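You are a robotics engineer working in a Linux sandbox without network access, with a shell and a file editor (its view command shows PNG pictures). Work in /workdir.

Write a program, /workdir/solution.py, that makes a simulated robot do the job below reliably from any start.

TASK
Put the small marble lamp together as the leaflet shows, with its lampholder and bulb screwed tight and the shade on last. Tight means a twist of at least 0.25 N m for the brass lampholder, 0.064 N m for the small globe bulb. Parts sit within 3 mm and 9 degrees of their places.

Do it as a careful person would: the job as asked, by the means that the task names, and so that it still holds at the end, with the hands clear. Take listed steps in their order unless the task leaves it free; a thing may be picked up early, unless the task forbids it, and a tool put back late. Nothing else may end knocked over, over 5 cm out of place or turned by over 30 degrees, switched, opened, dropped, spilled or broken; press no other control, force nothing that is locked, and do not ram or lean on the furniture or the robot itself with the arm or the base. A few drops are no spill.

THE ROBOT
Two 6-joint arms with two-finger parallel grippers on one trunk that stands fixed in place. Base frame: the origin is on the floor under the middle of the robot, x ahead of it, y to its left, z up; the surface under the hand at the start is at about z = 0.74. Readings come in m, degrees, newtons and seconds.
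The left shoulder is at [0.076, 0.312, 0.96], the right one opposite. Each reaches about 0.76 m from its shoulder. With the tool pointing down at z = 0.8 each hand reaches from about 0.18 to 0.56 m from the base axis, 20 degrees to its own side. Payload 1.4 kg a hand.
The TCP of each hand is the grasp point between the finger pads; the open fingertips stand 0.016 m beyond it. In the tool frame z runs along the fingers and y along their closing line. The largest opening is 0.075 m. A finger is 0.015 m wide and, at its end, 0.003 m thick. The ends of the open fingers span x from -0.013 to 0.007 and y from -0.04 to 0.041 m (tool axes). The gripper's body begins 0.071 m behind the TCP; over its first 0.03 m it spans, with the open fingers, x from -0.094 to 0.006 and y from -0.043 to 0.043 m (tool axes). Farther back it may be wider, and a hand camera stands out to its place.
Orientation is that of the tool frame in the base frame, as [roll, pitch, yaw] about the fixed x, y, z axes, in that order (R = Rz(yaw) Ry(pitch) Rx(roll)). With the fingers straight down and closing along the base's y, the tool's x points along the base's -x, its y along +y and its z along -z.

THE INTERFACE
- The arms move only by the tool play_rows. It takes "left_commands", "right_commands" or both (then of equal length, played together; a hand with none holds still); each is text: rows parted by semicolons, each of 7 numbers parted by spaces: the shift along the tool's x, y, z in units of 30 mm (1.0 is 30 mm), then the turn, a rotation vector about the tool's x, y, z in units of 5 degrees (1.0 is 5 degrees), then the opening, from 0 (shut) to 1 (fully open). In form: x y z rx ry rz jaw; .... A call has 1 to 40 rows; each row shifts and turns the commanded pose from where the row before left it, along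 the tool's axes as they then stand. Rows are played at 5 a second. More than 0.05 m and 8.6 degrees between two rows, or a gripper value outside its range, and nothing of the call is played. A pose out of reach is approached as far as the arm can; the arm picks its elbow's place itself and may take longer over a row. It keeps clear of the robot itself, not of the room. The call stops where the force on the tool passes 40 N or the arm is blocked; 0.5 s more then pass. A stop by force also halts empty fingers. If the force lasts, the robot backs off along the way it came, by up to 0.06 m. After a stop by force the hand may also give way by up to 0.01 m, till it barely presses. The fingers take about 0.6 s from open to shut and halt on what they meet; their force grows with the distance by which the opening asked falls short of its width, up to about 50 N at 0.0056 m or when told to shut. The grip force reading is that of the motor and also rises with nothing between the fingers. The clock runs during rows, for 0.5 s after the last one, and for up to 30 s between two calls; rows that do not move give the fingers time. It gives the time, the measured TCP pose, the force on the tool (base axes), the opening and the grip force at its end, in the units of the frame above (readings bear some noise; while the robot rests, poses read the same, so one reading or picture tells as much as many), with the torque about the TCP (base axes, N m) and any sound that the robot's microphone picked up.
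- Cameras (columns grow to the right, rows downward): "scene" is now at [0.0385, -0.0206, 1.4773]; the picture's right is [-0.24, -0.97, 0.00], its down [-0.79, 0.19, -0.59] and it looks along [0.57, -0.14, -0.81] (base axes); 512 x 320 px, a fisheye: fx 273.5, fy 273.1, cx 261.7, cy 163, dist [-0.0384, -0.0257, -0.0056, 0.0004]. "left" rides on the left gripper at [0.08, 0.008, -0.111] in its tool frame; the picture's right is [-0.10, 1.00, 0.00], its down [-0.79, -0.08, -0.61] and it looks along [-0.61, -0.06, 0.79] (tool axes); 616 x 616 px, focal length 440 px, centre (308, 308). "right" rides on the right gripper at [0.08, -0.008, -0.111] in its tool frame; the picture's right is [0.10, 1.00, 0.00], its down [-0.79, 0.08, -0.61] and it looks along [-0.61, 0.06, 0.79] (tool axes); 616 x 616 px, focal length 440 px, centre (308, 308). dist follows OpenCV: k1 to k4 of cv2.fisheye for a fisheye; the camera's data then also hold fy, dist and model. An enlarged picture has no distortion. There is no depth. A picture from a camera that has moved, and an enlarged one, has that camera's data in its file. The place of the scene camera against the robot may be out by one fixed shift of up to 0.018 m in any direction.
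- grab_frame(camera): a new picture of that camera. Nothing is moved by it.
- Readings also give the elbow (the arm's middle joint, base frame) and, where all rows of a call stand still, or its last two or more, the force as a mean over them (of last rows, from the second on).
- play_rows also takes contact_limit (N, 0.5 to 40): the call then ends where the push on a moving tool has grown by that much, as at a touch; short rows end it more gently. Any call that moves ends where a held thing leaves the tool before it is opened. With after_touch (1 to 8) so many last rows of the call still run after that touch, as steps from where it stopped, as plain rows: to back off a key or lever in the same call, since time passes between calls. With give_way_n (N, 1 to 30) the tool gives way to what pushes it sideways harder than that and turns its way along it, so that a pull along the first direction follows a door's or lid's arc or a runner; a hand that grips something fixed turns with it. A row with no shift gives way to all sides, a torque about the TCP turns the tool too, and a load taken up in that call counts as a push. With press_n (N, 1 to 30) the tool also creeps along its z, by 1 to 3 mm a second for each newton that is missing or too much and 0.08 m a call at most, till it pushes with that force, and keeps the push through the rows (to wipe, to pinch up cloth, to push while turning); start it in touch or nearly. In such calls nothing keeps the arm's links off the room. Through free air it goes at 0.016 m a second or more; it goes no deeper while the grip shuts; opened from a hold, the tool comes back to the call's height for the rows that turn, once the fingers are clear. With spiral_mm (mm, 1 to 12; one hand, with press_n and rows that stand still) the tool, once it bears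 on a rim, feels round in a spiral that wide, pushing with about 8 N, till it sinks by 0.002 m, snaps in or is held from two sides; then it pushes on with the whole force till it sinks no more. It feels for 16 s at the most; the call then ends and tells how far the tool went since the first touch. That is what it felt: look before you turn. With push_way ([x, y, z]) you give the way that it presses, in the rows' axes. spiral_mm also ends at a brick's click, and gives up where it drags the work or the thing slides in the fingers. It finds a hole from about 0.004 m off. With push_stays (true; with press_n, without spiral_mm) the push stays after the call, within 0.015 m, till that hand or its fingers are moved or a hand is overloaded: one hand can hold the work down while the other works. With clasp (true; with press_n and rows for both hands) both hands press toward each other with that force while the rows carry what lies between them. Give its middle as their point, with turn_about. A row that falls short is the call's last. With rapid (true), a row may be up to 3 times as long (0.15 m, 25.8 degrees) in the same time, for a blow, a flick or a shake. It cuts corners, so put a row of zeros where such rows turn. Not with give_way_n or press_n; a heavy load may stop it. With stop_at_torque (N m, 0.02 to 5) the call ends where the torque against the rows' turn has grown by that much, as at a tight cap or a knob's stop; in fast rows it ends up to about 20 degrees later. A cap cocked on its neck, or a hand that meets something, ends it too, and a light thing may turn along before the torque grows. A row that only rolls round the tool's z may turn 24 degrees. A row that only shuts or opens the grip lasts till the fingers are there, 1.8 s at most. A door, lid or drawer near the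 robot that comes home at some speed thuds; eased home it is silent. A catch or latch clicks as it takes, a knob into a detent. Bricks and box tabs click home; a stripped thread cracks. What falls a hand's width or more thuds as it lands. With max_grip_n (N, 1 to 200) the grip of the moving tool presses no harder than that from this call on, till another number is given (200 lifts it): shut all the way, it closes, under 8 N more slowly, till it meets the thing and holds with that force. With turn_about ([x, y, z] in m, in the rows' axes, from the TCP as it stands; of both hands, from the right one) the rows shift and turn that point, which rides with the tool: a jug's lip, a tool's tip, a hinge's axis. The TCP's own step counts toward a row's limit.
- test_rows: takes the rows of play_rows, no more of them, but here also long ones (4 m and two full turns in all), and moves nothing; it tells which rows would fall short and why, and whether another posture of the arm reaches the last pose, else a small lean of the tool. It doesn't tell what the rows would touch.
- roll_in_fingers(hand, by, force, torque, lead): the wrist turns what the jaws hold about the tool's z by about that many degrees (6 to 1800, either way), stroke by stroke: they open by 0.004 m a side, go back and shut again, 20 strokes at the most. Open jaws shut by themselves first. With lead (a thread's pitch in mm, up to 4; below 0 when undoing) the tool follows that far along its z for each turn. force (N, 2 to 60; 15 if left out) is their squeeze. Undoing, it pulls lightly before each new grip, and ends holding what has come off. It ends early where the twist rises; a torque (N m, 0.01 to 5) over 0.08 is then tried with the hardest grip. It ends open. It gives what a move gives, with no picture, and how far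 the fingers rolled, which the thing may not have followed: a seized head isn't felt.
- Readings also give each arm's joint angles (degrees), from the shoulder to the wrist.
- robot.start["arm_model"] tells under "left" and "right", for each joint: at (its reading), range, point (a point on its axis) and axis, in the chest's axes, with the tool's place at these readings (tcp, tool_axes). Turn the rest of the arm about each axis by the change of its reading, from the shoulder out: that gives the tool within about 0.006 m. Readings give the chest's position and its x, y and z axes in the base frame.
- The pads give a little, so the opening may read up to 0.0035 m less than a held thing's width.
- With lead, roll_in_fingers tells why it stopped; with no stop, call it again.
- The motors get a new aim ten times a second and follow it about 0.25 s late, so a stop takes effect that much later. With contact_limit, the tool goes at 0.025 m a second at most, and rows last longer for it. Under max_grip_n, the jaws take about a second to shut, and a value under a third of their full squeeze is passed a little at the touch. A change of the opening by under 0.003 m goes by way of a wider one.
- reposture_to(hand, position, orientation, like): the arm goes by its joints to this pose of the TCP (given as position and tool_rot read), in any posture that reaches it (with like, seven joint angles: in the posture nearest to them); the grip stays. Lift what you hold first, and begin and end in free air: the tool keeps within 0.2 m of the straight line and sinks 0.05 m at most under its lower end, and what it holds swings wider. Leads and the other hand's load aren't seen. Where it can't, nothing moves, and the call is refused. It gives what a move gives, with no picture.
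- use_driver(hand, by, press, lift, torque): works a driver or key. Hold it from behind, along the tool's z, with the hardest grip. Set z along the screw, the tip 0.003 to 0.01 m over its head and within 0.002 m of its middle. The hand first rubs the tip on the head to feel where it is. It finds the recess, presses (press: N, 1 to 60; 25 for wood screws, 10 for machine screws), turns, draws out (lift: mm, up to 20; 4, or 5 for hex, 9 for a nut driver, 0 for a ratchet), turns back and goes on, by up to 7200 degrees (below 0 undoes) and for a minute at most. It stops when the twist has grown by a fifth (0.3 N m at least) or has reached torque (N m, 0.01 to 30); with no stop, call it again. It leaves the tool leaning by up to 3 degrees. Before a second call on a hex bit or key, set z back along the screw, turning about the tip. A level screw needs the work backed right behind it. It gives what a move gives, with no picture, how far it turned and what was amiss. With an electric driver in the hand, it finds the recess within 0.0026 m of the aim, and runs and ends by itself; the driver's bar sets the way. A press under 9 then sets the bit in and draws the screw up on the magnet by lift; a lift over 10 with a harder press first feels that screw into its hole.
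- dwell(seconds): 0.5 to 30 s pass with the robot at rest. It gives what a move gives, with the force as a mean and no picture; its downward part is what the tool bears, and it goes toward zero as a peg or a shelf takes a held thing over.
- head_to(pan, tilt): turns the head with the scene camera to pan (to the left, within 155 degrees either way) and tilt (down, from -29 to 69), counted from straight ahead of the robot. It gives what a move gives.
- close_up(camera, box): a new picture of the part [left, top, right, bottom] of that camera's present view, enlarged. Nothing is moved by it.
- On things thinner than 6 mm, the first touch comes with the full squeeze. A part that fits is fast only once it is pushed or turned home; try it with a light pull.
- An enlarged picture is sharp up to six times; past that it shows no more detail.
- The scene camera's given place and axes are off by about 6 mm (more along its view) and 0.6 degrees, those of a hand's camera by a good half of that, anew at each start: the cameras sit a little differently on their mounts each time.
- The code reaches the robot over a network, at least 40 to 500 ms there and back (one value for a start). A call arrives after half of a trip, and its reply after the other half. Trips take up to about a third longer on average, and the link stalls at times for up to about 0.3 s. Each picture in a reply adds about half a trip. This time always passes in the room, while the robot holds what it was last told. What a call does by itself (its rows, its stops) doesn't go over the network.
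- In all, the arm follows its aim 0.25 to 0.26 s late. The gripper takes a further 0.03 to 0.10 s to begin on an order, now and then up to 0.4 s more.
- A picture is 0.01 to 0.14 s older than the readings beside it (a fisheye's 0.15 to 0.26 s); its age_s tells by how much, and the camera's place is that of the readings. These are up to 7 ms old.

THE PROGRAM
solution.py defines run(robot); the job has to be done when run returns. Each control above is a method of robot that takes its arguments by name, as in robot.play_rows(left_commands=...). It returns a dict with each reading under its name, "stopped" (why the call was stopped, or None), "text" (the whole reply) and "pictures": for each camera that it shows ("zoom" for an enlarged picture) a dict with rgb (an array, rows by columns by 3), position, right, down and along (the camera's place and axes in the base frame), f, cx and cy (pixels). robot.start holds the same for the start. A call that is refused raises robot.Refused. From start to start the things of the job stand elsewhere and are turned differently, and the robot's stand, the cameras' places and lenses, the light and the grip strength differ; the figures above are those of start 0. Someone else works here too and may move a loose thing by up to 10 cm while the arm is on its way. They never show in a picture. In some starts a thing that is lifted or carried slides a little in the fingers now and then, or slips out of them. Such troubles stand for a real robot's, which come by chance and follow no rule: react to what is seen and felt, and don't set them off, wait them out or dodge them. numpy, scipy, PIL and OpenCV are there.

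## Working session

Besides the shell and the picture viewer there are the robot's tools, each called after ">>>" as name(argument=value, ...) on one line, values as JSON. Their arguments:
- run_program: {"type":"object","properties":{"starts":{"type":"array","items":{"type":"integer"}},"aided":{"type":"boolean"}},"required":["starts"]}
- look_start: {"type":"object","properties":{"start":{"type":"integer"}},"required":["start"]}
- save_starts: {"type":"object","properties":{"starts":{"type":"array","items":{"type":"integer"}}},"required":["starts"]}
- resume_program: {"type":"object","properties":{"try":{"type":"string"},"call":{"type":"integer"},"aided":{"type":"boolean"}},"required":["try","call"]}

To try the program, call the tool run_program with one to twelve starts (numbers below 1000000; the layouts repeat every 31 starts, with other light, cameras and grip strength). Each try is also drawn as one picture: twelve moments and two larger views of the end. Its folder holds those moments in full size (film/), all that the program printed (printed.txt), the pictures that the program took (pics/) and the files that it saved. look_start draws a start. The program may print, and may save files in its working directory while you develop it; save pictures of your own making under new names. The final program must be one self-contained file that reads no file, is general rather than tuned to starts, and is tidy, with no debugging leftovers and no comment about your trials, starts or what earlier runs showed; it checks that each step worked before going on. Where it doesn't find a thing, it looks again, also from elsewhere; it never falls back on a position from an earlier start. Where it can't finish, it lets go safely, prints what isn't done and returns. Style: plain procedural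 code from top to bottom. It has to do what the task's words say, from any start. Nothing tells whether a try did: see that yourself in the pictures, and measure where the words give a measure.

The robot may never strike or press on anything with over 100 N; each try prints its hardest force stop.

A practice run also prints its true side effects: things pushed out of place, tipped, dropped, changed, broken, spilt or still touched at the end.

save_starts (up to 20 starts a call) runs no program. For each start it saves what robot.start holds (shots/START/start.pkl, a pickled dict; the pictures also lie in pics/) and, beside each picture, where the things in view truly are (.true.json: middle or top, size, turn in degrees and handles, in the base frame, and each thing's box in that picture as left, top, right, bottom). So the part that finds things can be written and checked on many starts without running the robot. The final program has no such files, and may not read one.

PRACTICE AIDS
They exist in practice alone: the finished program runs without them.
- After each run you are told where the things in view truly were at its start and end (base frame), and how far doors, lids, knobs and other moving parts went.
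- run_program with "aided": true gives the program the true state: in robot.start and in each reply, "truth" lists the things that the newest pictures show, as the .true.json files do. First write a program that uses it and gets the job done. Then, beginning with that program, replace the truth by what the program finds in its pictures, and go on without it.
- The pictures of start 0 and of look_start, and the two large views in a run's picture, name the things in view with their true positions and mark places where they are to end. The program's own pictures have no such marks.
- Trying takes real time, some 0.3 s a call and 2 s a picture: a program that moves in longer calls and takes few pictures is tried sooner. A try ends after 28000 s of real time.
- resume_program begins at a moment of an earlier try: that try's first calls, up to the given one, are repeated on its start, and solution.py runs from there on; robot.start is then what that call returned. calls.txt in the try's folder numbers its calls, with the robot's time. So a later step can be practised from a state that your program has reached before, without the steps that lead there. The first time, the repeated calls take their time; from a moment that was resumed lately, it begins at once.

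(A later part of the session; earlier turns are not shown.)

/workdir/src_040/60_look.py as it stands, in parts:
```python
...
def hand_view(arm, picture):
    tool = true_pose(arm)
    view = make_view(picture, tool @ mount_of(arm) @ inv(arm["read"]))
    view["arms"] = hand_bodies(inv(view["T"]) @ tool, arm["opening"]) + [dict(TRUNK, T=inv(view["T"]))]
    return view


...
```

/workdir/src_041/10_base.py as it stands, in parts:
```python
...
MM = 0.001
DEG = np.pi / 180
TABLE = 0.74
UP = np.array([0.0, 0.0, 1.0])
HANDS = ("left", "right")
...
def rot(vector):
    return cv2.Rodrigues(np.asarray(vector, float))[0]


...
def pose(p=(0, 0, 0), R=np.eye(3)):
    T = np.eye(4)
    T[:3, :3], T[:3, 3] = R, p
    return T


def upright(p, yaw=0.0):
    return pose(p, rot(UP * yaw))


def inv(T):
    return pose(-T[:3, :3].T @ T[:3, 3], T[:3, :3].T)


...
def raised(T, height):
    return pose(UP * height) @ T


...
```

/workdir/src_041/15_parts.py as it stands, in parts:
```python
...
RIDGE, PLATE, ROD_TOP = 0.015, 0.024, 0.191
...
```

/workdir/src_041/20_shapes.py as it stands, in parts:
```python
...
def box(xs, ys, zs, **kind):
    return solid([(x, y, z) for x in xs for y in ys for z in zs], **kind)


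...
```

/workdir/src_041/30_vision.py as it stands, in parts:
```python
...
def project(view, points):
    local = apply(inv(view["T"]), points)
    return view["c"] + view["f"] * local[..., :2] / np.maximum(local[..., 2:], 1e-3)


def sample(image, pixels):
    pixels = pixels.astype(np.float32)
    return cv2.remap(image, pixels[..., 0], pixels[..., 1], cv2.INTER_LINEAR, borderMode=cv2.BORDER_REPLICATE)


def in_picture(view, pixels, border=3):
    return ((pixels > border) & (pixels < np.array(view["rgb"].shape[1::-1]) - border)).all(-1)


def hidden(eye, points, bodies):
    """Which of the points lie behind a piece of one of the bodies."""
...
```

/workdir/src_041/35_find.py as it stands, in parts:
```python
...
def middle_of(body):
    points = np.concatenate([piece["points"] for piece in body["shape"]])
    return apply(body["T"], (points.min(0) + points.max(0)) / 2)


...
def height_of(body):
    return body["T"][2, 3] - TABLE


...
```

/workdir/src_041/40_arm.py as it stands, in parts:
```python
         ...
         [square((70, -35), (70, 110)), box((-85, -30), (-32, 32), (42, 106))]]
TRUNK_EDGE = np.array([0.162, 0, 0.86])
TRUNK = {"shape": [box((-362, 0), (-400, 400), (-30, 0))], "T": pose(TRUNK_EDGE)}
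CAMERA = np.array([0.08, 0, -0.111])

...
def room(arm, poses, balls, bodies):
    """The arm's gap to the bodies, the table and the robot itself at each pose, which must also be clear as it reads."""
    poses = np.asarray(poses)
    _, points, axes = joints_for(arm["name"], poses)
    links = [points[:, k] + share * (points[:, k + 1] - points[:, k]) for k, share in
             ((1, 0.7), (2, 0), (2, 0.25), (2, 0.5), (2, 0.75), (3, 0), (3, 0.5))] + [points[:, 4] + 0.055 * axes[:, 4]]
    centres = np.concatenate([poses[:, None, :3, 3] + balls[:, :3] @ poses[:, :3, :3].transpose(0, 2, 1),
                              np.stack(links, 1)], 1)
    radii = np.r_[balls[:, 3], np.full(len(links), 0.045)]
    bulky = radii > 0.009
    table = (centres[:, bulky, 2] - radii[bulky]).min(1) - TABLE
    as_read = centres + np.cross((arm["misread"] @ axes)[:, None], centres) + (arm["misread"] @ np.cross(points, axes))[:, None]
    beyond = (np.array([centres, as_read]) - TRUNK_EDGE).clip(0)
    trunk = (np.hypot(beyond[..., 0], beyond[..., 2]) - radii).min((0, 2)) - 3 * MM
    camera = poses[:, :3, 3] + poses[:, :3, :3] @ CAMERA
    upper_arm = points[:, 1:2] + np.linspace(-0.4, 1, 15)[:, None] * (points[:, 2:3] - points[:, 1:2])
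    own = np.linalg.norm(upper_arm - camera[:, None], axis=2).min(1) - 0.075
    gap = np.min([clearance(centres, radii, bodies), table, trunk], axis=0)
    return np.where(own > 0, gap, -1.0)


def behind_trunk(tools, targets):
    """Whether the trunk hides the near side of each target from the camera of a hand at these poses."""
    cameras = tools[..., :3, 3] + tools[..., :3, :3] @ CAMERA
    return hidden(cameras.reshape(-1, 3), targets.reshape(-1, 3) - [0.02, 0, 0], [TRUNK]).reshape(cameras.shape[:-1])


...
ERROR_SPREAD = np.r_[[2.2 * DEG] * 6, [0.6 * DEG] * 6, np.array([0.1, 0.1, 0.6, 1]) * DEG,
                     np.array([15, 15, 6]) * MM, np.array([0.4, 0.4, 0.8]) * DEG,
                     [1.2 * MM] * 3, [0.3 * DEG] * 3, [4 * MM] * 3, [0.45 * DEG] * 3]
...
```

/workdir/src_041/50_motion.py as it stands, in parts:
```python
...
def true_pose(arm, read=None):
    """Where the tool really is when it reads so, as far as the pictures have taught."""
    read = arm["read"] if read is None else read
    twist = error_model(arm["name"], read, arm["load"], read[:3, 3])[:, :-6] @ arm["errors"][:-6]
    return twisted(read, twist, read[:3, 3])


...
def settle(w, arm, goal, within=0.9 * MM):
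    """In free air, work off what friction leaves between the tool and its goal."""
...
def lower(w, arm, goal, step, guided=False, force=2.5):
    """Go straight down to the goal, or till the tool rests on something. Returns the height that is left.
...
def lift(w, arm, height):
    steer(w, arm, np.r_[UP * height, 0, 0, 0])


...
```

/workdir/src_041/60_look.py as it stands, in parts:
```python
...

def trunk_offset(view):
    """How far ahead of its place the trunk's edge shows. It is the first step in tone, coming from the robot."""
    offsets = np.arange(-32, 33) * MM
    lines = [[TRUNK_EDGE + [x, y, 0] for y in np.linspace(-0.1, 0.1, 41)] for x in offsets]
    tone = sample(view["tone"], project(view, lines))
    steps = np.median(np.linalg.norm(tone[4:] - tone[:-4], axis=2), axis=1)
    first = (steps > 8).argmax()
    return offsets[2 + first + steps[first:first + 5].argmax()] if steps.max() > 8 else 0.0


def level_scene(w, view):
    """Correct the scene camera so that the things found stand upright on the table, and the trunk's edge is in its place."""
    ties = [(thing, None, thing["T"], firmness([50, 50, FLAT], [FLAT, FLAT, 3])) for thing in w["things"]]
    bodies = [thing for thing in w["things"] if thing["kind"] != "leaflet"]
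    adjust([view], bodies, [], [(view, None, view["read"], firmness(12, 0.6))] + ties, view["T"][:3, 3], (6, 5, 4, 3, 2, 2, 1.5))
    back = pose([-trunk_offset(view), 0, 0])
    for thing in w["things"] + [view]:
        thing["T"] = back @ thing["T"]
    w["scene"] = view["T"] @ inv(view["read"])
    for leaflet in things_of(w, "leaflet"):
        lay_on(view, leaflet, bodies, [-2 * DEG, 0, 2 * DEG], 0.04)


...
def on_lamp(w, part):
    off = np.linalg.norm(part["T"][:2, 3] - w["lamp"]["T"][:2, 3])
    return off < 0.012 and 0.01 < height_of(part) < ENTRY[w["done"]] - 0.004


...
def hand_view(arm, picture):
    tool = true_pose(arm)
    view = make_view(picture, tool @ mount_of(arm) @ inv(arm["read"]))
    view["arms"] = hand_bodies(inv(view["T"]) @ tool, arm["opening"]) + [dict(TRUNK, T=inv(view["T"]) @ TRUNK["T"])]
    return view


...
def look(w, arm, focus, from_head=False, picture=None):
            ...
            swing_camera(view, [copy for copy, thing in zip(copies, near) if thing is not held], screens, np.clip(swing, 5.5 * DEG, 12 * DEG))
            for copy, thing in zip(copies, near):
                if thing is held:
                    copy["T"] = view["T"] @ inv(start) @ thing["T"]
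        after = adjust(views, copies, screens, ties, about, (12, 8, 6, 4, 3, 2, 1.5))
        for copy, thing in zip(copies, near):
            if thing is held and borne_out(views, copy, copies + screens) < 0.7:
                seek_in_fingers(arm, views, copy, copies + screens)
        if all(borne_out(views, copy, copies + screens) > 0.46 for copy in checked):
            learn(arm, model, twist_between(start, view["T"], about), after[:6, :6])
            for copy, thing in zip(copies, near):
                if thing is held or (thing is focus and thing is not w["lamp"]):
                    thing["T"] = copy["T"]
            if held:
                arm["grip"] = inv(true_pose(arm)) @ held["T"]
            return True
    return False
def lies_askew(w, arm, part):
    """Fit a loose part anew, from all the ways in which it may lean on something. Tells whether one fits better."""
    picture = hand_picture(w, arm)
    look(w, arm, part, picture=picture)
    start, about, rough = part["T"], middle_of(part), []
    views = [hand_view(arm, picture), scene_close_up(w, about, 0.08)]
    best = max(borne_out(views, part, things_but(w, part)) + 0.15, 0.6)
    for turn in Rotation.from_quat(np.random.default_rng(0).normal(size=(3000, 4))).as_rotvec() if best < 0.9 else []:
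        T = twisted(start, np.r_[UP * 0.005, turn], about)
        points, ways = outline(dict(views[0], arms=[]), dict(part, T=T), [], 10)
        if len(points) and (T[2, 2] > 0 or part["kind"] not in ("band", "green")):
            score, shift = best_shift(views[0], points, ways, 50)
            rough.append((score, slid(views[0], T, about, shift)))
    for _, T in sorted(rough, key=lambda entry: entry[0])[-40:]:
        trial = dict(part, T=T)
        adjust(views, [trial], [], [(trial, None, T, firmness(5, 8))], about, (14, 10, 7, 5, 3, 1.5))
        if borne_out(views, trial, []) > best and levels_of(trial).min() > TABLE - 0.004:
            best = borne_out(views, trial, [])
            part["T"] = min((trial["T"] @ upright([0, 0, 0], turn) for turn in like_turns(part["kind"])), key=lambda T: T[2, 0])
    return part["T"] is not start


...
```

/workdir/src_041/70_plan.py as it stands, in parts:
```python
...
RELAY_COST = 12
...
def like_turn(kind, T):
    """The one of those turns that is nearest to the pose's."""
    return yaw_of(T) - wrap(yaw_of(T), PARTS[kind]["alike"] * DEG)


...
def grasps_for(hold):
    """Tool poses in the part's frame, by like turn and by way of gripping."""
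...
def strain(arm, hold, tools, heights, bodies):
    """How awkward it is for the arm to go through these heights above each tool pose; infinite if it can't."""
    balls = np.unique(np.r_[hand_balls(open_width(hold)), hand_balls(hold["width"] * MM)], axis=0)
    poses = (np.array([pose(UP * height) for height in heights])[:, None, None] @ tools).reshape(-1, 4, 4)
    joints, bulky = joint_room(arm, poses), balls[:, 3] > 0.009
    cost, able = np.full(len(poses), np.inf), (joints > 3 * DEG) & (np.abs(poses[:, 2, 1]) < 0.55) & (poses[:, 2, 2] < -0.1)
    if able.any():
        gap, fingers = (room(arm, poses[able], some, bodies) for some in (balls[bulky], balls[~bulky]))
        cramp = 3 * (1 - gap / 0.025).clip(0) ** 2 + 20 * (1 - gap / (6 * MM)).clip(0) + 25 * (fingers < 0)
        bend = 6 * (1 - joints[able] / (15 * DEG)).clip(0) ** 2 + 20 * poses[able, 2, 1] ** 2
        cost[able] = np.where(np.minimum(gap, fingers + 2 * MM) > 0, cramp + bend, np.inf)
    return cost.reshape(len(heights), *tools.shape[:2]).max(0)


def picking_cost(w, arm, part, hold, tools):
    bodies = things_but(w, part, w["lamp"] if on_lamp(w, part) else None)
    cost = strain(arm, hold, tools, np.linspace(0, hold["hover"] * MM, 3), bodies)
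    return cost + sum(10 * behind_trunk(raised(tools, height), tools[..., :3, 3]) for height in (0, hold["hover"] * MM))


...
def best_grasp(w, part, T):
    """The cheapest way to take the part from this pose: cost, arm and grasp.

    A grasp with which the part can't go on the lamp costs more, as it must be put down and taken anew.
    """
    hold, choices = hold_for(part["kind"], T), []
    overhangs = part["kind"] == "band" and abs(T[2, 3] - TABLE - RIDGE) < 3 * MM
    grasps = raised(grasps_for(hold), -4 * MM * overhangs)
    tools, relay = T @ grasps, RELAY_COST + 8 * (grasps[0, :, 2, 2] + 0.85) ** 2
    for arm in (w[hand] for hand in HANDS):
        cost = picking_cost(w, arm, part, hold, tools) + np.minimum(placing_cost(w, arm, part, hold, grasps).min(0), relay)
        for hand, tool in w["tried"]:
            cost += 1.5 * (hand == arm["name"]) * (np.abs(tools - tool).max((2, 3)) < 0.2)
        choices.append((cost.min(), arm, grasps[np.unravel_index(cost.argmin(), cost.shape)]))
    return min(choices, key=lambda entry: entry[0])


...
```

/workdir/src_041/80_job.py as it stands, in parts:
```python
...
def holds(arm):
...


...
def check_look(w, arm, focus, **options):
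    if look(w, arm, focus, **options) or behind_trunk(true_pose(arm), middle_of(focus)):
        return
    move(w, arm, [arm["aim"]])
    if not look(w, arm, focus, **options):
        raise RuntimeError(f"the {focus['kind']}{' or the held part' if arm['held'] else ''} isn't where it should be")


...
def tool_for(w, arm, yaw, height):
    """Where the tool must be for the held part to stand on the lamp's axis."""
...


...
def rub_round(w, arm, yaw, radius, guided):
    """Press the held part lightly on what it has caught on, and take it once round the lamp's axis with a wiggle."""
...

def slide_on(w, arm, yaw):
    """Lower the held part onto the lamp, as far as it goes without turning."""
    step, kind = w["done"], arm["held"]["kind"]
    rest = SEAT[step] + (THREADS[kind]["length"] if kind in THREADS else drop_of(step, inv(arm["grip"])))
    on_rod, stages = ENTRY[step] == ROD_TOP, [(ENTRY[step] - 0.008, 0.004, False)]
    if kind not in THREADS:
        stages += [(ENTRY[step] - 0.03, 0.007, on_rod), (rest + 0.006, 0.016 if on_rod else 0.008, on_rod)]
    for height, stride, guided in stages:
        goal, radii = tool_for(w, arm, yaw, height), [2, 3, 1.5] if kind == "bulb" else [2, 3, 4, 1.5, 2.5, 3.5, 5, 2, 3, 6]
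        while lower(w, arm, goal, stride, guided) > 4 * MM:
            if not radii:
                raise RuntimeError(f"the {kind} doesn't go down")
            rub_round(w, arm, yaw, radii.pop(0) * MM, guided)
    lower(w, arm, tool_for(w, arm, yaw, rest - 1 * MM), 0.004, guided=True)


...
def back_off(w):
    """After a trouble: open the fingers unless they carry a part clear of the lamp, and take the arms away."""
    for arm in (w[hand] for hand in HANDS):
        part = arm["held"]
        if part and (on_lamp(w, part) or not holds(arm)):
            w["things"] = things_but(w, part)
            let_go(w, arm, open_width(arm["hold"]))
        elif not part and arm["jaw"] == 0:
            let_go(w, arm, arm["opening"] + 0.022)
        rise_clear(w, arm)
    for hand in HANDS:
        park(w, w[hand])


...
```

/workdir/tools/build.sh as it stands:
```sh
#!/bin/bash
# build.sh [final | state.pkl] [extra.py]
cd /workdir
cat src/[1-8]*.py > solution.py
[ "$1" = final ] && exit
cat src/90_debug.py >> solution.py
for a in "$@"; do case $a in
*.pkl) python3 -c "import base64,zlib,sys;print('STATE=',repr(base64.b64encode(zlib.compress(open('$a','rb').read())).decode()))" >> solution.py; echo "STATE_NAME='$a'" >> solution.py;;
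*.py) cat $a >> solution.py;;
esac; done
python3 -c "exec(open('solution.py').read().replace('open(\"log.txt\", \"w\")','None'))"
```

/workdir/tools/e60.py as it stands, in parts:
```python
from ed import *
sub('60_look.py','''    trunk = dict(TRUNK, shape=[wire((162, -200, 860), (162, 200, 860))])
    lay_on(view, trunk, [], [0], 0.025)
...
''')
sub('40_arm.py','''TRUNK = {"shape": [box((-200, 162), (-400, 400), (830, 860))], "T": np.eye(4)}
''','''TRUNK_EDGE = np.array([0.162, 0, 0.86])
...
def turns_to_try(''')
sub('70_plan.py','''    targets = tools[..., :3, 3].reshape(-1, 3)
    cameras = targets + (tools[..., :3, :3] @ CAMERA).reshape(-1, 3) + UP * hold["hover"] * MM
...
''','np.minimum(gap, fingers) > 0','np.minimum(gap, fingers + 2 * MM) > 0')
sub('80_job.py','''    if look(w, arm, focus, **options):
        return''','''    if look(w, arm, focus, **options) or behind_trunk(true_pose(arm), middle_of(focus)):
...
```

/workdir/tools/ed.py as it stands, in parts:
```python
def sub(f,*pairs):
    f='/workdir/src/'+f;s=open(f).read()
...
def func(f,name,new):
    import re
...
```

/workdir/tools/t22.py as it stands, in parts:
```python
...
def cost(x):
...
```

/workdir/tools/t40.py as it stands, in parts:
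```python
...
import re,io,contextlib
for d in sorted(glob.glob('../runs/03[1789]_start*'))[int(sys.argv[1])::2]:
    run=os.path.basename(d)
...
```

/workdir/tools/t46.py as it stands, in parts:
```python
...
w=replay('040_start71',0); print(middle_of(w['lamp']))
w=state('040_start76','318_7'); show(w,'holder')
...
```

View /workdir/v/a.png

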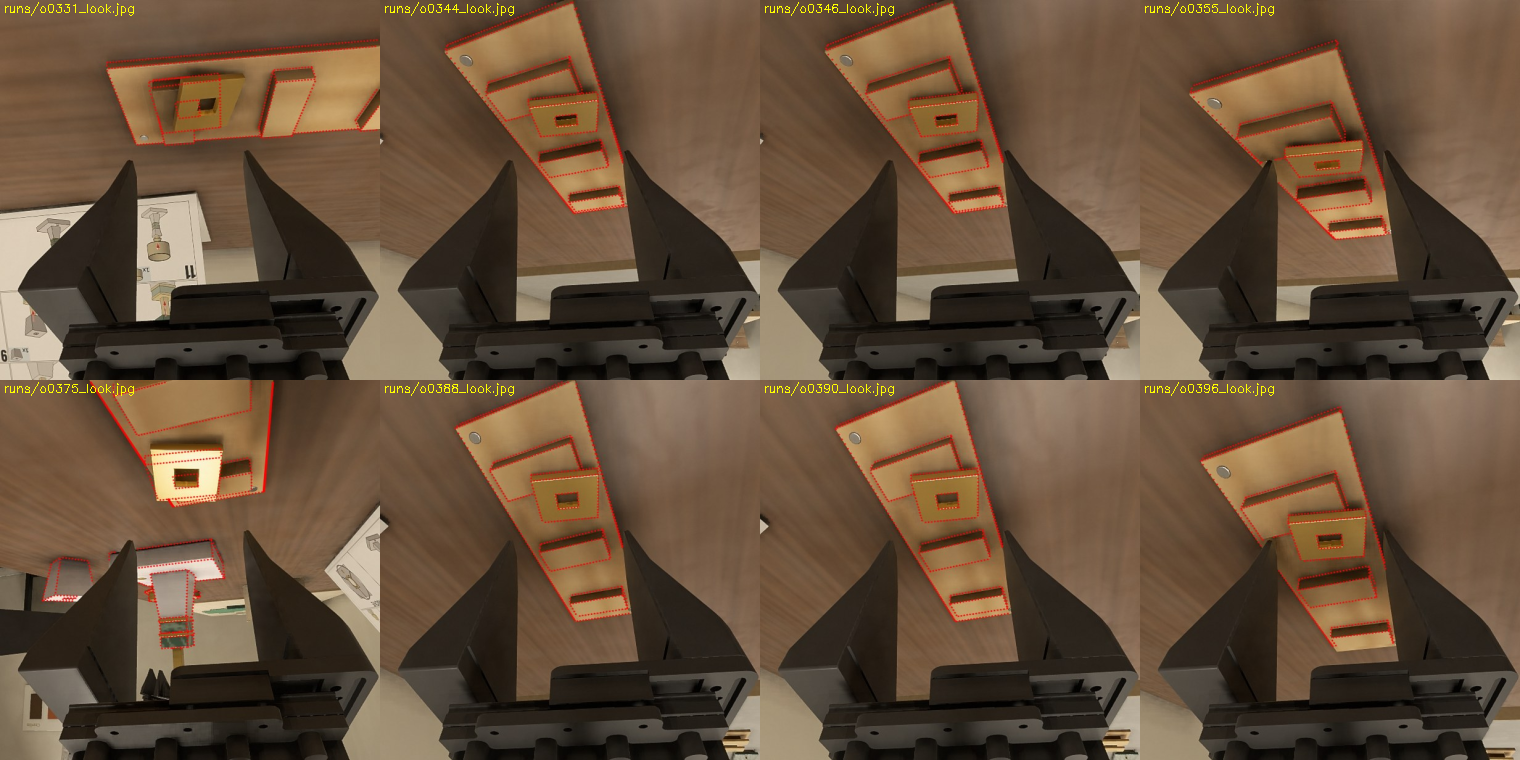

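```bash
cd /workdir/tools; cat > e61.py <<'E'
from ed import *
func('60_look.py','trunk_offset','''
def trunk_offset(view, middle, outward, length):
    """How far from its place an edge of the trunk shows. It is the first step in tone, going outward."""
    offsets = np.outer(np.arange(-32, 33) * MM, outward)
    pixels = project(view, middle + offsets[:, None] + np.outer(np.linspace(-0.5, 0.5, 31) * length, np.cross(outward, UP)))
    tone = sample(view["tone"], pixels)
    steps = np.median(np.linalg.norm(tone[4:] - tone[:-4], axis=2) * in_picture(view, pixels[2:-2]), axis=1)
    first = (steps > 6).argmax()
    return offsets[2 + first + steps[first:first + 5].argmax()] * (steps.max() > 6)
''')
sub('60_look.py','''    back = pose([-trunk_offset(view), 0, 0])
    for thing in w["things"] + [view]:
        thing["T"] = back @ thing["T"]
''','''    x, y, z = TRUNK_CORNER
    for share, edge in ((1, ([x, 0, z], [1, 0, 0], 0.2)), (1, ([x - 0.01, y, z], [0, 1, 0], 0.01)),
                        (0.5, ([x - 0.01, -y, z], [0, -1, 0], 0.01))):
        back = pose(-share * trunk_offset(view, *edge))
        for thing in w["things"] + [view]:
            thing["T"] = back @ thing["T"]
''',"and the trunk's edge is in its place","and the trunk is in its place",
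'''copies + screens) > 0.46 for copy''','''copies + screens) > (0.46 if arm["calibrated"] else 0.56) for copy''',
'''    return part["T"] is not start
''','''    if np.linalg.norm((part["T"] - start)[:3, 2]) < 3 * DEG and np.linalg.norm(middle_of(part) - about) < 6 * MM:
        part["T"] = part["T"] @ upright([0, 0, 0], like_turn(part["kind"], inv(part["T"]) @ start))
        return False
    return True
''','Tells whether one fits better.','Tells whether it lies much otherwise.')
sub('40_arm.py','''TRUNK_EDGE = np.array([0.162, 0, 0.86])
TRUNK = {"shape": [box((-362, 0), (-400, 400), (-30, 0))], "T": pose(TRUNK_EDGE)}
''','''TRUNK = {"shape": [box((-200, 162), (-433, 433), (830, 860))], "T": np.eye(4)}
TRUNK_CORNER = TRUNK["shape"][0]["points"].max(0)
''','- TRUNK_EDGE','- TRUNK_CORNER','np.array([15, 15, 6])','np.array([8, 8, 6])')
sub('60_look.py','[dict(TRUNK, T=inv(view["T"]) @ TRUNK["T"])]','[dict(TRUNK, T=inv(view["T"]))]')
func('40_arm.py','behind_trunk','''
def screened(tools, targets, bodies):
    """How much of a thing at each target the trunk and the bodies hide from the camera of a hand at these poses (0 to 1)."""
    cameras = tools[..., :3, 3] + tools[..., :3, :3] @ CAMERA
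    return np.mean([hidden(cameras.reshape(-1, 3), targets.reshape(-1, 3) + [x, y, 0], bodies + [TRUNK])
                    for x, y in product((-0.015, 0, 0.015), repeat=2)], axis=0).reshape(cameras.shape[:-1])
''')
sub('70_plan.py','''    return cost + sum(10 * behind_trunk(raised(tools, height), tools[..., :3, 3]) for height in (0, hold["hover"] * MM))
''','''    able = np.isfinite(cost)
    for height in (0, hold["hover"] * MM):
        cost[able] += 15 * screened(raised(tools[able], height), tools[able, :3] @ np.r_[np.array(hold["pad"]) * MM, 1], bodies)
    return cost
''','''(1 - gap / (6 * MM)).clip(0) + 25 * (fingers < 0)
''','''(1 - gap / (6 * MM)).clip(0)
        cramp += 3 * (fingers < 2 * MM) + 25 * (fingers < 0)
''','''    overhangs = part["kind"] == "band" and abs(T[2, 3] - TABLE - RIDGE) < 3 * MM
    grasps = raised(grasps_for(hold), -4 * MM * overhangs)
    tools, relay = T @ grasps, RELAY_COST + 8 * (grasps[0, :, 2, 2] + 0.85) ** 2
    for arm in (w[hand] for hand in HANDS):
''','''    overhangs = part["kind"] == "band" and abs(T[2, 3] - TABLE - RIDGE) < 4 * MM
    for arm, deeper in product([w[hand] for hand in HANDS], (0, 4) if overhangs else (0,)):
        grasps = raised(grasps_for(hold), -deeper * MM)
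        tools, relay = T @ grasps, RELAY_COST + 8 * (grasps[0, :, 2, 2] + 0.85) ** 2
''','choices.append((cost.min(), arm,','choices.append((cost.min() - deeper / 2, arm,')
sub('80_job.py','behind_trunk(true_pose(arm), middle_of(focus))','screened(true_pose(arm), middle_of(focus), []) > 0.3',
'''        if part and (on_lamp(w, part) or not holds(arm)):''','''        if part and (not holds(arm) or (on_lamp(w, part) and part["kind"] != "shade")):''',
"open the fingers unless they carry a part clear of the lamp","open the fingers unless they carry a part that is free to come along",
'''def slide_on(w''','''def hop(w, arm, yaw, grip, count):
    """Lift the held part off what it has caught on, and bring it over the next spot of a widening spiral."""
    height, angle = height_of(arm["held"]), count * 137.5 * DEG
    arm["aim"], arm["grip"] = arm["read"], grip @ pose(rot(UP * angle) @ [1.5 * MM * np.sqrt(count + 2), 0, 0])
    lift(w, arm, 5 * MM)
    settle(w, arm, tool_for(w, arm, yaw, height + 5 * MM), 1.3 * MM)


def slide_on(w''',
'''        goal, radii = tool_for(w, arm, yaw, height), [2, 3, 1.5] if kind == "bulb" else [2, 3, 4, 1.5, 2.5, 3.5, 5, 2, 3, 6]
        while lower(w, arm, goal, stride, guided) > 4 * MM:
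            if not radii:
                raise RuntimeError(f"the {kind} doesn't go down")
            rub_round(w, arm, yaw, radii.pop(0) * MM, guided)
''','''        grip, count = arm["grip"], 0
        while lower(w, arm, tool_for(w, arm, yaw, height), stride, guided) > 4 * MM:
            if count == (3 if kind == "bulb" else 12):
                raise RuntimeError(f"the {kind} doesn't go down")
            if kind == "shade":
                hop(w, arm, yaw, grip, count)
            else:
                rub_round(w, arm, yaw, (2 + count % 4.5) * MM, guided)
            count += 1
''')
E
python3 e61.py; sed -i "s/03\[1789\]_start/04[01]_start/" t40.py; (python3 t40.py 0 & python3 t40.py 1; wait) | sort; python3 t46.py; cd ..; ls runs/041_start{77,103,95,100}/state*_9.pkl runs/040_start{74,71}/state*_9.pkl
```

```text
040_start63 14 [ 0.2 -1.7 -0. ]
040_start65 14 [-1.2 -1.3 -0. ]
040_start66 14 [-0.4 -1.2 -0. ]
040_start67 14 [ 0.4  1.  -0. ]
040_start68 14 [-1.1 -0.  -0. ]
040_start70 14 [-0.8 -0.7 -0. ]
040_start71 14 [-1.2 -0.2 -0. ]
040_start73 14 [-1.9 -1.9 -0. ]
040_start74 14 [-1.6 -0.8 -0. ]
040_start75 14 [-1.8 -1.7 -0. ]
040_start76 14 [1.3 1.7 0. ]
040_start77 14 [-1.5 -2.  -0. ]
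041_start100 14 [-0.9  3.  -0. ]
041_start101 14 [-0.9  0.1 -0. ]
041_start102 14 [-0.8  1.2 -0. ]
041_start103 14 [-1.5  1.  -0. ]
041_start106 14 [-0.2 -1.7 -0. ]
041_start76 14 [1.5 1.8 0. ]
041_start77 14 [-1.3 -2.4 -0. ]
041_start93 14 [ 0.1 -1.1 -0. ]
041_start95 14 [ 0.9 -1.6 -0. ]
041_start96 14 [ 0.5 -1.1 -0. ]
041_start97 14 [-0.9 -1.2 -0. ]
041_start98 14 [ 0.3  0.9 -0. ]
040_start71 3s 14 lea0.70 foo0.70 sha0.59 tra0.50 hol0.91 rin0.68 tap0.83 fla0.69 bul0.67 gre0.73 gre0.66
[ 0.4538 -0.0302  0.835 ]
holder [ 211.7 -199.   740. ] yaw 0.1 lean 0.0 16.1 left [-73. 521. 785. 118.  -5.] yaw 45.06563113540241
040_start76 3s 7 lea0.77 foo0.45 sha0.55 tra0.38 rin0.69 bul0.65 hol0.68
holder [ 203.5 -180.4  753. ] yaw 117.0 lean 56.7 inf left [ -74.  463.  771. -169.  -97.] yaw 117.02921484982754
040_start77 1s 9 lea0.80 foo0.79 sha0.55 tra0.47 hol0.84 rin0.61 bul0.82 fla0.62
band [430.5 206.3 745. ] yaw -9.0 lean 0.0 3.5 left [-14. 382. 763. -85.  15.] yaw -99.0481475188057
runs/040_start71/state_803_9.pkl
runs/040_start74/state_699_9.pkl
runs/041_start100/state_696_9.pkl
runs/041_start103/state_801_9.pkl
runs/041_start103/state_883_9.pkl
runs/041_start77/state_702_9.pkl
runs/041_start95/state_684_9.pkl
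```

```bash
cd /workdir; tools/build.sh; cp -r src src_042
```

```text
(no output)
```

>>> run_program(starts=[94,99,104,105,107,108,124,126,127,128,134,137], aided=true)

```text
start 94: the program ran to its end; ended at 1102 s after 718 calls; force stops 0; side effects: none; picture: runs/042_start94/film.png
truly, at the start (base frame, m): tall marble taper middle [0.423, 0.469, 0.77], turned 144.0 degrees; brass band middle [0.49, 0.365, 0.757], turned -90.0 degrees; brass band middle [0.49, 0.295, 0.757], turned -90.0 degrees; brass band middle [0.49, 0.225, 0.757], turned -90.0 degrees; green marble block middle [0.252, 0.089, 0.747], turned 93.0 degrees; green marble block middle [0.609, 0.276, 0.747], turned -12.0 degrees; flared marble block middle [0.261, -0.001, 0.765], turned 99.0 degrees; small linen lampshade middle [0.612, -0.254, 0.785], turned 98.0 degrees; brass lampholder middle [0.242, -0.243, 0.759], turned -146.0 degrees; small globe bulb middle [0.315, -0.094, 0.772], turned 22.0 degrees; marble lamp foot middle [0.405, 0.02, 0.835], turned -90.0 degrees
truly, at the end (base frame, m): tall marble taper middle [0.405, 0.019, 0.794], turned 90.0 degrees; brass band middle [0.405, 0.02, 0.864], turned -180.0 degrees; brass band middle [0.405, 0.02, 0.826], turned 180.0 degrees; green marble block middle [0.405, 0.02, 0.836], turned 90.0 degrees; flared marble block middle [0.405, 0.019, 0.892], turned 90.0 degrees; small linen lampshade middle [0.405, 0.02, 0.978], turned 155.0 degrees; brass lampholder middle [0.405, 0.02, 0.936], turned -171.0 degrees; small globe bulb middle [0.405, 0.02, 0.971], turned -10.0 degrees
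The lamp is put together.

start 99: the program ran to its end; ended at 904 s after 719 calls; force stops 0; side effects: none; picture: runs/042_start99/film.png
truly, at the start (base frame, m): tall marble taper middle [0.312, 0.083, 0.77], turned -75.0 degrees; brass band middle [0.49, 0.215, 0.757], turned -90.0 degrees; brass band middle [0.49, 0.145, 0.757], turned -90.0 degrees; brass band middle [0.49, 0.075, 0.757], turned -90.0 degrees; green marble block middle [0.241, -0.13, 0.747], turned -14.0 degrees; green marble block middle [0.346, 0.298, 0.747], turned -91.0 degrees; flared marble block middle [0.285, -0.299, 0.765], turned -1.0 degrees; small linen lampshade middle [0.528, -0.433, 0.785], turned -56.0 degrees; brass lampholder middle [0.474, -0.249, 0.759], turned -109.0 degrees; small globe bulb middle [0.357, -0.376, 0.772], turned -104.0 degrees; marble lamp foot middle [0.405, -0.13, 0.835], turned -90.0 degrees
truly, at the end (base frame, m): tall marble taper middle [0.405, -0.13, 0.794], turned -90.0 degrees; brass band middle [0.405, -0.13, 0.826], turned 179.0 degrees; green marble block middle [0.405, -0.13, 0.836], turned -1.0 degrees; flared marble block middle [0.405, -0.13, 0.892], turned 0.0 degrees; small linen lampshade middle [0.405, -0.129, 0.978], turned 29.0 degrees; brass lampholder middle [0.405, -0.13, 0.936], turned -54.0 degrees; small globe bulb middle [0.405, -0.13, 0.971], turned -28.0 degrees; model shelf middle [0.355, 0.855, 0.757], turned 0.0 degrees
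The lamp is put together.

start 104: the program ran to its end; ended at 965 s after 798 calls; force stops 0; side effects: none; picture: runs/042_start104/film.png
truly, at the start (base frame, m): tall marble taper middle [0.278, -0.011, 0.77], turned -151.0 degrees; brass band middle [0.49, 0.265, 0.757], turned -90.0 degrees; brass band middle [0.49, 0.195, 0.757], turned -90.0 degrees; brass band middle [0.49, 0.125, 0.757], turned -90.0 degrees; green marble block middle [0.517, 0.012, 0.747], turned -166.0 degrees; green marble block middle [0.247, 0.143, 0.747], turned 159.0 degrees; flared marble block middle [0.364, 0.058, 0.765], turned -8.0 degrees; small linen lampshade middle [0.531, -0.497, 0.785], turned 91.0 degrees; brass lampholder middle [0.255, -0.219, 0.759], turned -101.0 degrees; small globe bulb middle [0.496, -0.212, 0.772], turned -25.0 degrees; marble lamp foot middle [0.405, -0.08, 0.835], turned -90.0 degrees; leaflet middle [0.738, -0.177, 0.873], turned -97.0 degrees
truly, at the end (base frame, m): tall marble taper middle [0.405, -0.08, 0.794], turned 179.0 degrees; brass band middle [0.405, -0.08, 0.845], turned 180.0 degrees; brass band middle [0.405, -0.08, 0.826], turned 179.0 degrees; brass band middle [0.405, -0.079, 0.864], turned -1.0 degrees; green marble block middle [0.405, -0.08, 0.836], turned 180.0 degrees; small linen lampshade middle [0.406, -0.08, 0.978], turned 148.0 degrees; brass lampholder middle [0.405, -0.08, 0.936], turned -123.0 degrees; small globe bulb middle [0.405, -0.08, 0.971], turned 80.0 degrees; model shelf middle [0.355, 0.905, 0.757], turned 0.0 degrees
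After 5 of 10 parts: the left arm stopped: stopped in row 3 (left hand): the held thing left the tool; the commanded pose is now the measured one.
The lamp is put together.

start 105: the program ran to its end; ended at 1009 s after 737 calls; force stops 0; side effects: none; picture: runs/042_start105/film.png
truly, at the start (base frame, m): tall marble taper middle [0.256, 0.083, 0.77], turned -83.0 degrees; brass band middle [0.49, 0.265, 0.757], turned -90.0 degrees; brass band middle [0.49, 0.195, 0.757], turned -90.0 degrees; brass band middle [0.49, 0.125, 0.757], turned -90.0 degrees; green marble block middle [0.35, 0.353, 0.747], turned -151.0 degrees; green marble block middle [0.275, -0.015, 0.747], turned -143.0 degrees; flared marble block middle [0.592, -0.049, 0.765], turned -91.0 degrees; small linen lampshade middle [0.503, -0.418, 0.785], turned 44.0 degrees; brass lampholder middle [0.559, -0.152, 0.759], turned -43.0 degrees; small globe bulb middle [0.356, -0.336, 0.772], turned 99.0 degrees; marble lamp foot middle [0.405, -0.08, 0.835], turned -90.0 degrees
truly, at the end (base frame, m): tall marble taper middle [0.405, -0.08, 0.794], turned -90.0 degrees; brass band middle [0.406, -0.08, 0.826], turned 180.0 degrees; brass band middle [0.405, -0.08, 0.864], turned 179.0 degrees; green marble block middle [0.405, -0.08, 0.836], turned 180.0 degrees; green marble block middle [0.405, -0.08, 0.855], turned -91.0 degrees; small linen lampshade middle [0.404, -0.08, 0.978], turned 151.0 degrees; brass lampholder middle [0.405, -0.08, 0.936], turned -30.0 degrees; small globe bulb middle [0.405, -0.08, 0.971], turned -163.0 degrees; model shelf middle [0.355, 0.905, 0.757], turned 0.0 degrees
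The lamp is put together.

start 107: the program ran to its end; ended at 1287 s after 737 calls; force stops 0; side effects: none; picture: runs/042_start107/film.png
truly, at the start (base frame, m): tall marble taper middle [0.357, 0.011, 0.77], turned 121.0 degrees; brass band middle [0.44, 0.215, 0.757], turned -90.0 degrees; brass band middle [0.44, 0.145, 0.757], turned -90.0 degrees; brass band middle [0.44, 0.075, 0.757], turned -90.0 degrees; green marble block middle [0.39, 0.315, 0.747], turned -39.0 degrees; green marble block middle [0.274, 0.116, 0.747], turned 88.0 degrees; flared marble block middle [0.47, -0.084, 0.765], turned 58.0 degrees; small linen lampshade middle [0.29, -0.342, 0.785], turned -107.0 degrees; brass lampholder middle [0.21, -0.183, 0.759], turned 132.0 degrees; small globe bulb middle [0.471, -0.468, 0.772], turned 138.0 degrees; leaflet middle [0.656, 0.005, 0.873], turned -81.0 degrees; marble lamp foot middle [0.355, -0.13, 0.835], turned -90.0 degrees
truly, at the end (base frame, m): tall marble taper middle [0.355, -0.131, 0.794], turned 90.0 degrees; brass band middle [0.355, -0.13, 0.826], turned 179.0 degrees; brass band middle [0.355, -0.131, 0.845], turned -1.0 degrees; green marble block middle [0.355, -0.131, 0.855], turned -91.0 degrees; green marble block middle [0.355, -0.13, 0.836], turned 89.0 degrees; flared marble block middle [0.355, -0.131, 0.892], turned 89.0 degrees; small linen lampshade middle [0.354, -0.13, 0.978], turned -89.0 degrees; brass lampholder middle [0.355, -0.13, 0.936], turned 67.0 degrees; small globe bulb middle [0.355, -0.13, 0.971], turned -42.0 degrees; model shelf middle [0.305, 0.855, 0.757], turned 0.0 degrees; model end panel middle [0.43, 0.837, 0.782], turned -180.0 degrees
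The lamp is put together.

start 108: the program ran to its end; ended at 1097 s after 742 calls; force stops 0; side effects: none; picture: runs/042_start108/film.png
truly, at the start (base frame, m): tall marble taper middle [0.389, 0.455, 0.77], turned -42.0 degrees; brass band middle [0.44, 0.315, 0.757], turned -90.0 degrees; brass band middle [0.44, 0.245, 0.757], turned -90.0 degrees; brass band middle [0.44, 0.175, 0.757], turned -90.0 degrees; green marble block middle [0.306, 0.228, 0.747], turned -160.0 degrees; green marble block middle [0.511, 0.063, 0.747], turned -115.0 degrees; flared marble block middle [0.221, -0.028, 0.765], turned 107.0 degrees; small linen lampshade middle [0.464, -0.434, 0.785], turned 100.0 degrees; brass lampholder middle [0.21, -0.223, 0.759], turned 4.0 degrees; small globe bulb middle [0.386, -0.162, 0.772], turned 179.0 degrees; marble lamp foot middle [0.355, -0.03, 0.835], turned -90.0 degrees; leaflet middle [0.681, -0.084, 0.873], turned -83.0 degrees
truly, at the end (base frame, m): tall marble taper middle [0.355, -0.03, 0.794], turned -91.0 degrees; flared marble block middle [0.355, -0.03, 0.892], turned 89.0 degrees; small linen lampshade middle [0.356, -0.03, 0.978], turned -89.0 degrees; brass lampholder middle [0.355, -0.03, 0.936], turned 43.0 degrees; small globe bulb middle [0.355, -0.03, 0.971], turned -93.0 degrees
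After 7 of 10 parts: the left arm stopped: stopped in row 2 (left hand): the held thing left the tool; the commanded pose is now the measured one.
The lamp is put together.

start 124: the program ran to its end; ended at 1249 s after 788 calls; force stops 0; side effects: none; picture: runs/042_start124/film.png
truly, at the start (base frame, m): tall marble taper middle [0.612, 0.143, 0.77], turned 130.0 degrees; brass band middle [0.54, 0.315, 0.757], turned -90.0 degrees; brass band middle [0.54, 0.245, 0.757], turned -90.0 degrees; brass band middle [0.54, 0.175, 0.757], turned -90.0 degrees; green marble block middle [0.684, 0.233, 0.747], turned 110.0 degrees; green marble block middle [0.332, 0.318, 0.747], turned -158.0 degrees; flared marble block middle [0.301, -0.144, 0.765], turned -124.0 degrees; small linen lampshade middle [0.532, -0.312, 0.785], turned -80.0 degrees; brass lampholder middle [0.553, -0.156, 0.759], turned 78.0 degrees; small globe bulb middle [0.351, -0.49, 0.772], turned 176.0 degrees
truly, at the end (base frame, m): tall marble taper middle [0.455, -0.03, 0.794], turned 89.0 degrees; brass band middle [0.454, -0.03, 0.845], turned 180.0 degrees; brass band middle [0.454, -0.03, 0.826], turned 179.0 degrees; brass band middle [0.454, -0.03, 0.864], turned 179.0 degrees; green marble block middle [0.454, -0.03, 0.855], turned -1.0 degrees; green marble block middle [0.454, -0.03, 0.836], turned 180.0 degrees; flared marble block middle [0.454, -0.03, 0.892], turned -91.0 degrees; small linen lampshade middle [0.455, -0.029, 0.978], turned 29.0 degrees; brass lampholder middle [0.455, -0.03, 0.936], turned 162.0 degrees; small globe bulb middle [0.455, -0.03, 0.971], turned -36.0 degrees
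After 1 of 10 parts: the left arm stopped: stopped in row 1 (left hand): the held thing left the tool; the commanded pose is now the measured one.
The lamp is put together.

start 126: the program ran to its end; ended at 1024 s after 758 calls; force stops 0; side effects: none; picture: runs/042_start126/film.png
truly, at the start (base frame, m): tall marble taper middle [0.481, 0.138, 0.77], turned 177.0 degrees; brass band middle [0.44, 0.415, 0.757], turned -90.0 degrees; brass band middle [0.44, 0.345, 0.757], turned -90.0 degrees; brass band middle [0.44, 0.275, 0.757], turned -90.0 degrees; green marble block middle [0.347, 0.279, 0.747], turned -68.0 degrees; flared marble block middle [0.281, -0.109, 0.765], turned -50.0 degrees; small linen lampshade middle [0.499, -0.317, 0.785], turned -65.0 degrees; brass lampholder middle [0.402, -0.098, 0.759], turned 101.0 degrees; small globe bulb middle [0.229, -0.225, 0.772], turned 150.0 degrees; marble lamp foot middle [0.355, 0.07, 0.835], turned -90.0 degrees
truly, at the end (base frame, m): tall marble taper middle [0.355, 0.07, 0.794], turned -179.0 degrees; flared marble block middle [0.354, 0.07, 0.892], turned -91.0 degrees; small linen lampshade middle [0.356, 0.069, 0.978], turned 32.0 degrees; brass lampholder middle [0.355, 0.07, 0.936], turned 176.0 degrees; small globe bulb middle [0.355, 0.07, 0.971], turned -148.0 degrees
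After 7 of 10 parts: the right arm stopped: stopped in row 2 (right hand): the held thing left the tool; the commanded pose is now the measured one.
The lamp is put together.

start 127: the program ran to its end; ended at 973 s after 736 calls; force stops 0; side effects: none; picture: runs/042_start127/film.png
truly, at the start (base frame, m): tall marble taper middle [0.47, 0.381, 0.77], turned 87.0 degrees; brass band middle [0.49, 0.265, 0.757], turned -90.0 degrees; brass band middle [0.49, 0.195, 0.757], turned -90.0 degrees; brass band middle [0.49, 0.125, 0.757], turned -90.0 degrees; green marble block middle [0.533, 0.001, 0.747], turned 178.0 degrees; green marble block middle [0.32, 0.282, 0.747], turned -22.0 degrees; flared marble block middle [0.276, -0.105, 0.765], turned 40.0 degrees; small linen lampshade middle [0.465, -0.344, 0.785], turned -112.0 degrees; brass lampholder middle [0.265, -0.368, 0.759], turned 21.0 degrees; small globe bulb middle [0.253, -0.45, 0.772], turned 62.0 degrees; marble lamp foot middle [0.405, -0.08, 0.835], turned -90.0 degrees
truly, at the end (base frame, m): tall marble taper middle [0.405, -0.08, 0.794], turned -1.0 degrees; brass band middle [0.405, -0.08, 0.826], turned 179.0 degrees; brass band middle [0.405, -0.08, 0.864], turned 179.0 degrees; green marble block middle [0.405, -0.08, 0.855], turned 179.0 degrees; green marble block middle [0.405, -0.08, 0.836], turned 180.0 degrees; flared marble block middle [0.405, -0.08, 0.892], turned -1.0 degrees; small linen lampshade middle [0.406, -0.081, 0.978], turned 30.0 degrees; brass lampholder middle [0.405, -0.08, 0.936], turned 176.0 degrees; small globe bulb middle [0.405, -0.08, 0.971], turned -111.0 degrees
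The lamp is put together.

start 128: the program ran to its end; ended at 1031 s after 707 calls; force stops 0; side effects: none; picture: runs/042_start128/film.png
truly, at the start (base frame, m): tall marble taper middle [0.346, 0.059, 0.77], turned 69.0 degrees; brass band middle [0.44, 0.265, 0.757], turned -90.0 degrees; brass band middle [0.44, 0.195, 0.757], turned -90.0 degrees; brass band middle [0.44, 0.125, 0.757], turned -90.0 degrees; green marble block middle [0.328, 0.244, 0.747], turned -40.0 degrees; green marble block middle [0.303, 0.17, 0.747], turned -29.0 degrees; flared marble block middle [0.281, -0.31, 0.765], turned -69.0 degrees; small linen lampshade middle [0.434, -0.281, 0.785], turned -32.0 degrees; brass lampholder middle [0.263, -0.218, 0.759], turned 64.0 degrees; small globe bulb middle [0.53, -0.456, 0.772], turned -118.0 degrees; marble lamp foot middle [0.355, -0.08, 0.835], turned -90.0 degrees; leaflet middle [0.67, 0.019, 0.873], turned -87.0 degrees
truly, at the end (base frame, m): tall marble taper middle [0.355, -0.08, 0.794], turned 90.0 degrees; brass band middle [0.355, -0.08, 0.845], turned 180.0 degrees; flared marble block middle [0.355, -0.08, 0.892], turned 90.0 degrees; small linen lampshade middle [0.356, -0.079, 0.978], turned 28.0 degrees; brass lampholder middle [0.355, -0.08, 0.936], turned 30.0 degrees; small globe bulb middle [0.355, -0.08, 0.971], turned -23.0 degrees; model shelf middle [0.305, 0.905, 0.757], turned 0.0 degrees
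After 4 of 10 parts: the green isn't where it should be.
The lamp is put together.

start 134: the program ran to its end; ended at 1114 s after 845 calls; force stops 0; side effects: none; picture: runs/042_start134/film.png
truly, at the start (base frame, m): tall marble taper middle [0.264, 0.313, 0.77], turned -133.0 degrees; brass band middle [0.49, 0.315, 0.757], turned -90.0 degrees; brass band middle [0.49, 0.245, 0.757], turned -90.0 degrees; brass band middle [0.49, 0.175, 0.757], turned -90.0 degrees; green marble block middle [0.387, 0.22, 0.747], turned -102.0 degrees; green marble block middle [0.284, 0.229, 0.747], turned 97.0 degrees; flared marble block middle [0.273, 0.017, 0.765], turned 124.0 degrees; small linen lampshade middle [0.567, -0.385, 0.785], turned -165.0 degrees; brass lampholder middle [0.329, -0.188, 0.759], turned 41.0 degrees; small globe bulb middle [0.262, -0.102, 0.772], turned 48.0 degrees; marble lamp foot middle [0.405, -0.03, 0.835], turned -90.0 degrees
truly, at the end (base frame, m): tall marble taper middle [0.405, -0.031, 0.794], turned 0.0 degrees; brass band middle [0.405, -0.031, 0.826], turned -179.0 degrees; brass band middle [0.405, -0.03, 0.864], turned 180.0 degrees; green marble block middle [0.405, -0.03, 0.855], turned 180.0 degrees; green marble block middle [0.405, -0.03, 0.836], turned 90.0 degrees; small linen lampshade middle [0.405, -0.032, 0.978], turned -89.0 degrees; brass lampholder middle [0.405, -0.03, 0.936], turned 0.0 degrees; small globe bulb middle [0.405, -0.03, 0.971], turned 17.0 degrees
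After 7 of 10 parts: the right arm stopped: stopped in row 2 (right hand): the held thing left the tool; the commanded pose is now the measured one.
After 9 of 10 parts: the shade isn't where it should be.
The lamp is put together.

start 137: the program ran to its end; ended at 988 s after 738 calls; force stops 0; side effects: none; picture: runs/042_start137/film.png
truly, at the start (base frame, m): tall marble taper middle [0.609, -0.007, 0.77], turned -150.0 degrees; brass band middle [0.54, 0.315, 0.757], turned -90.0 degrees; brass band middle [0.54, 0.245, 0.757], turned -90.0 degrees; brass band middle [0.54, 0.175, 0.757], turned -90.0 degrees; green marble block middle [0.284, 0.158, 0.747], turned -2.0 degrees; green marble block middle [0.357, 0.354, 0.747], turned 179.0 degrees; flared marble block middle [0.413, -0.268, 0.765], turned -94.0 degrees; small linen lampshade middle [0.549, -0.297, 0.785], turned -86.0 degrees; brass lampholder middle [0.314, 0.047, 0.759], turned -127.0 degrees; small globe bulb middle [0.556, -0.171, 0.772], turned 69.0 degrees; marble lamp foot middle [0.455, -0.03, 0.835], turned -90.0 degrees
truly, at the end (base frame, m): tall marble taper middle [0.455, -0.03, 0.794], turned 179.0 degrees; brass band middle [0.455, -0.03, 0.845], turned 180.0 degrees; brass band middle [0.455, -0.031, 0.826], turned 180.0 degrees; brass band middle [0.455, -0.031, 0.864], turned 179.0 degrees; green marble block middle [0.455, -0.03, 0.855], turned 0.0 degrees; green marble block middle [0.455, -0.03, 0.836], turned 0.0 degrees; flared marble block middle [0.455, -0.03, 0.892], turned -1.0 degrees; small linen lampshade middle [0.456, -0.03, 0.978], turned 29.0 degrees; brass lampholder middle [0.455, -0.03, 0.936], turned -158.0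 degrees; small globe bulb middle [0.455, -0.03, 0.971], turned 170.0 degrees
After 7 of 10 parts: the holder isn't where it should be.
The lamp is put together.
```

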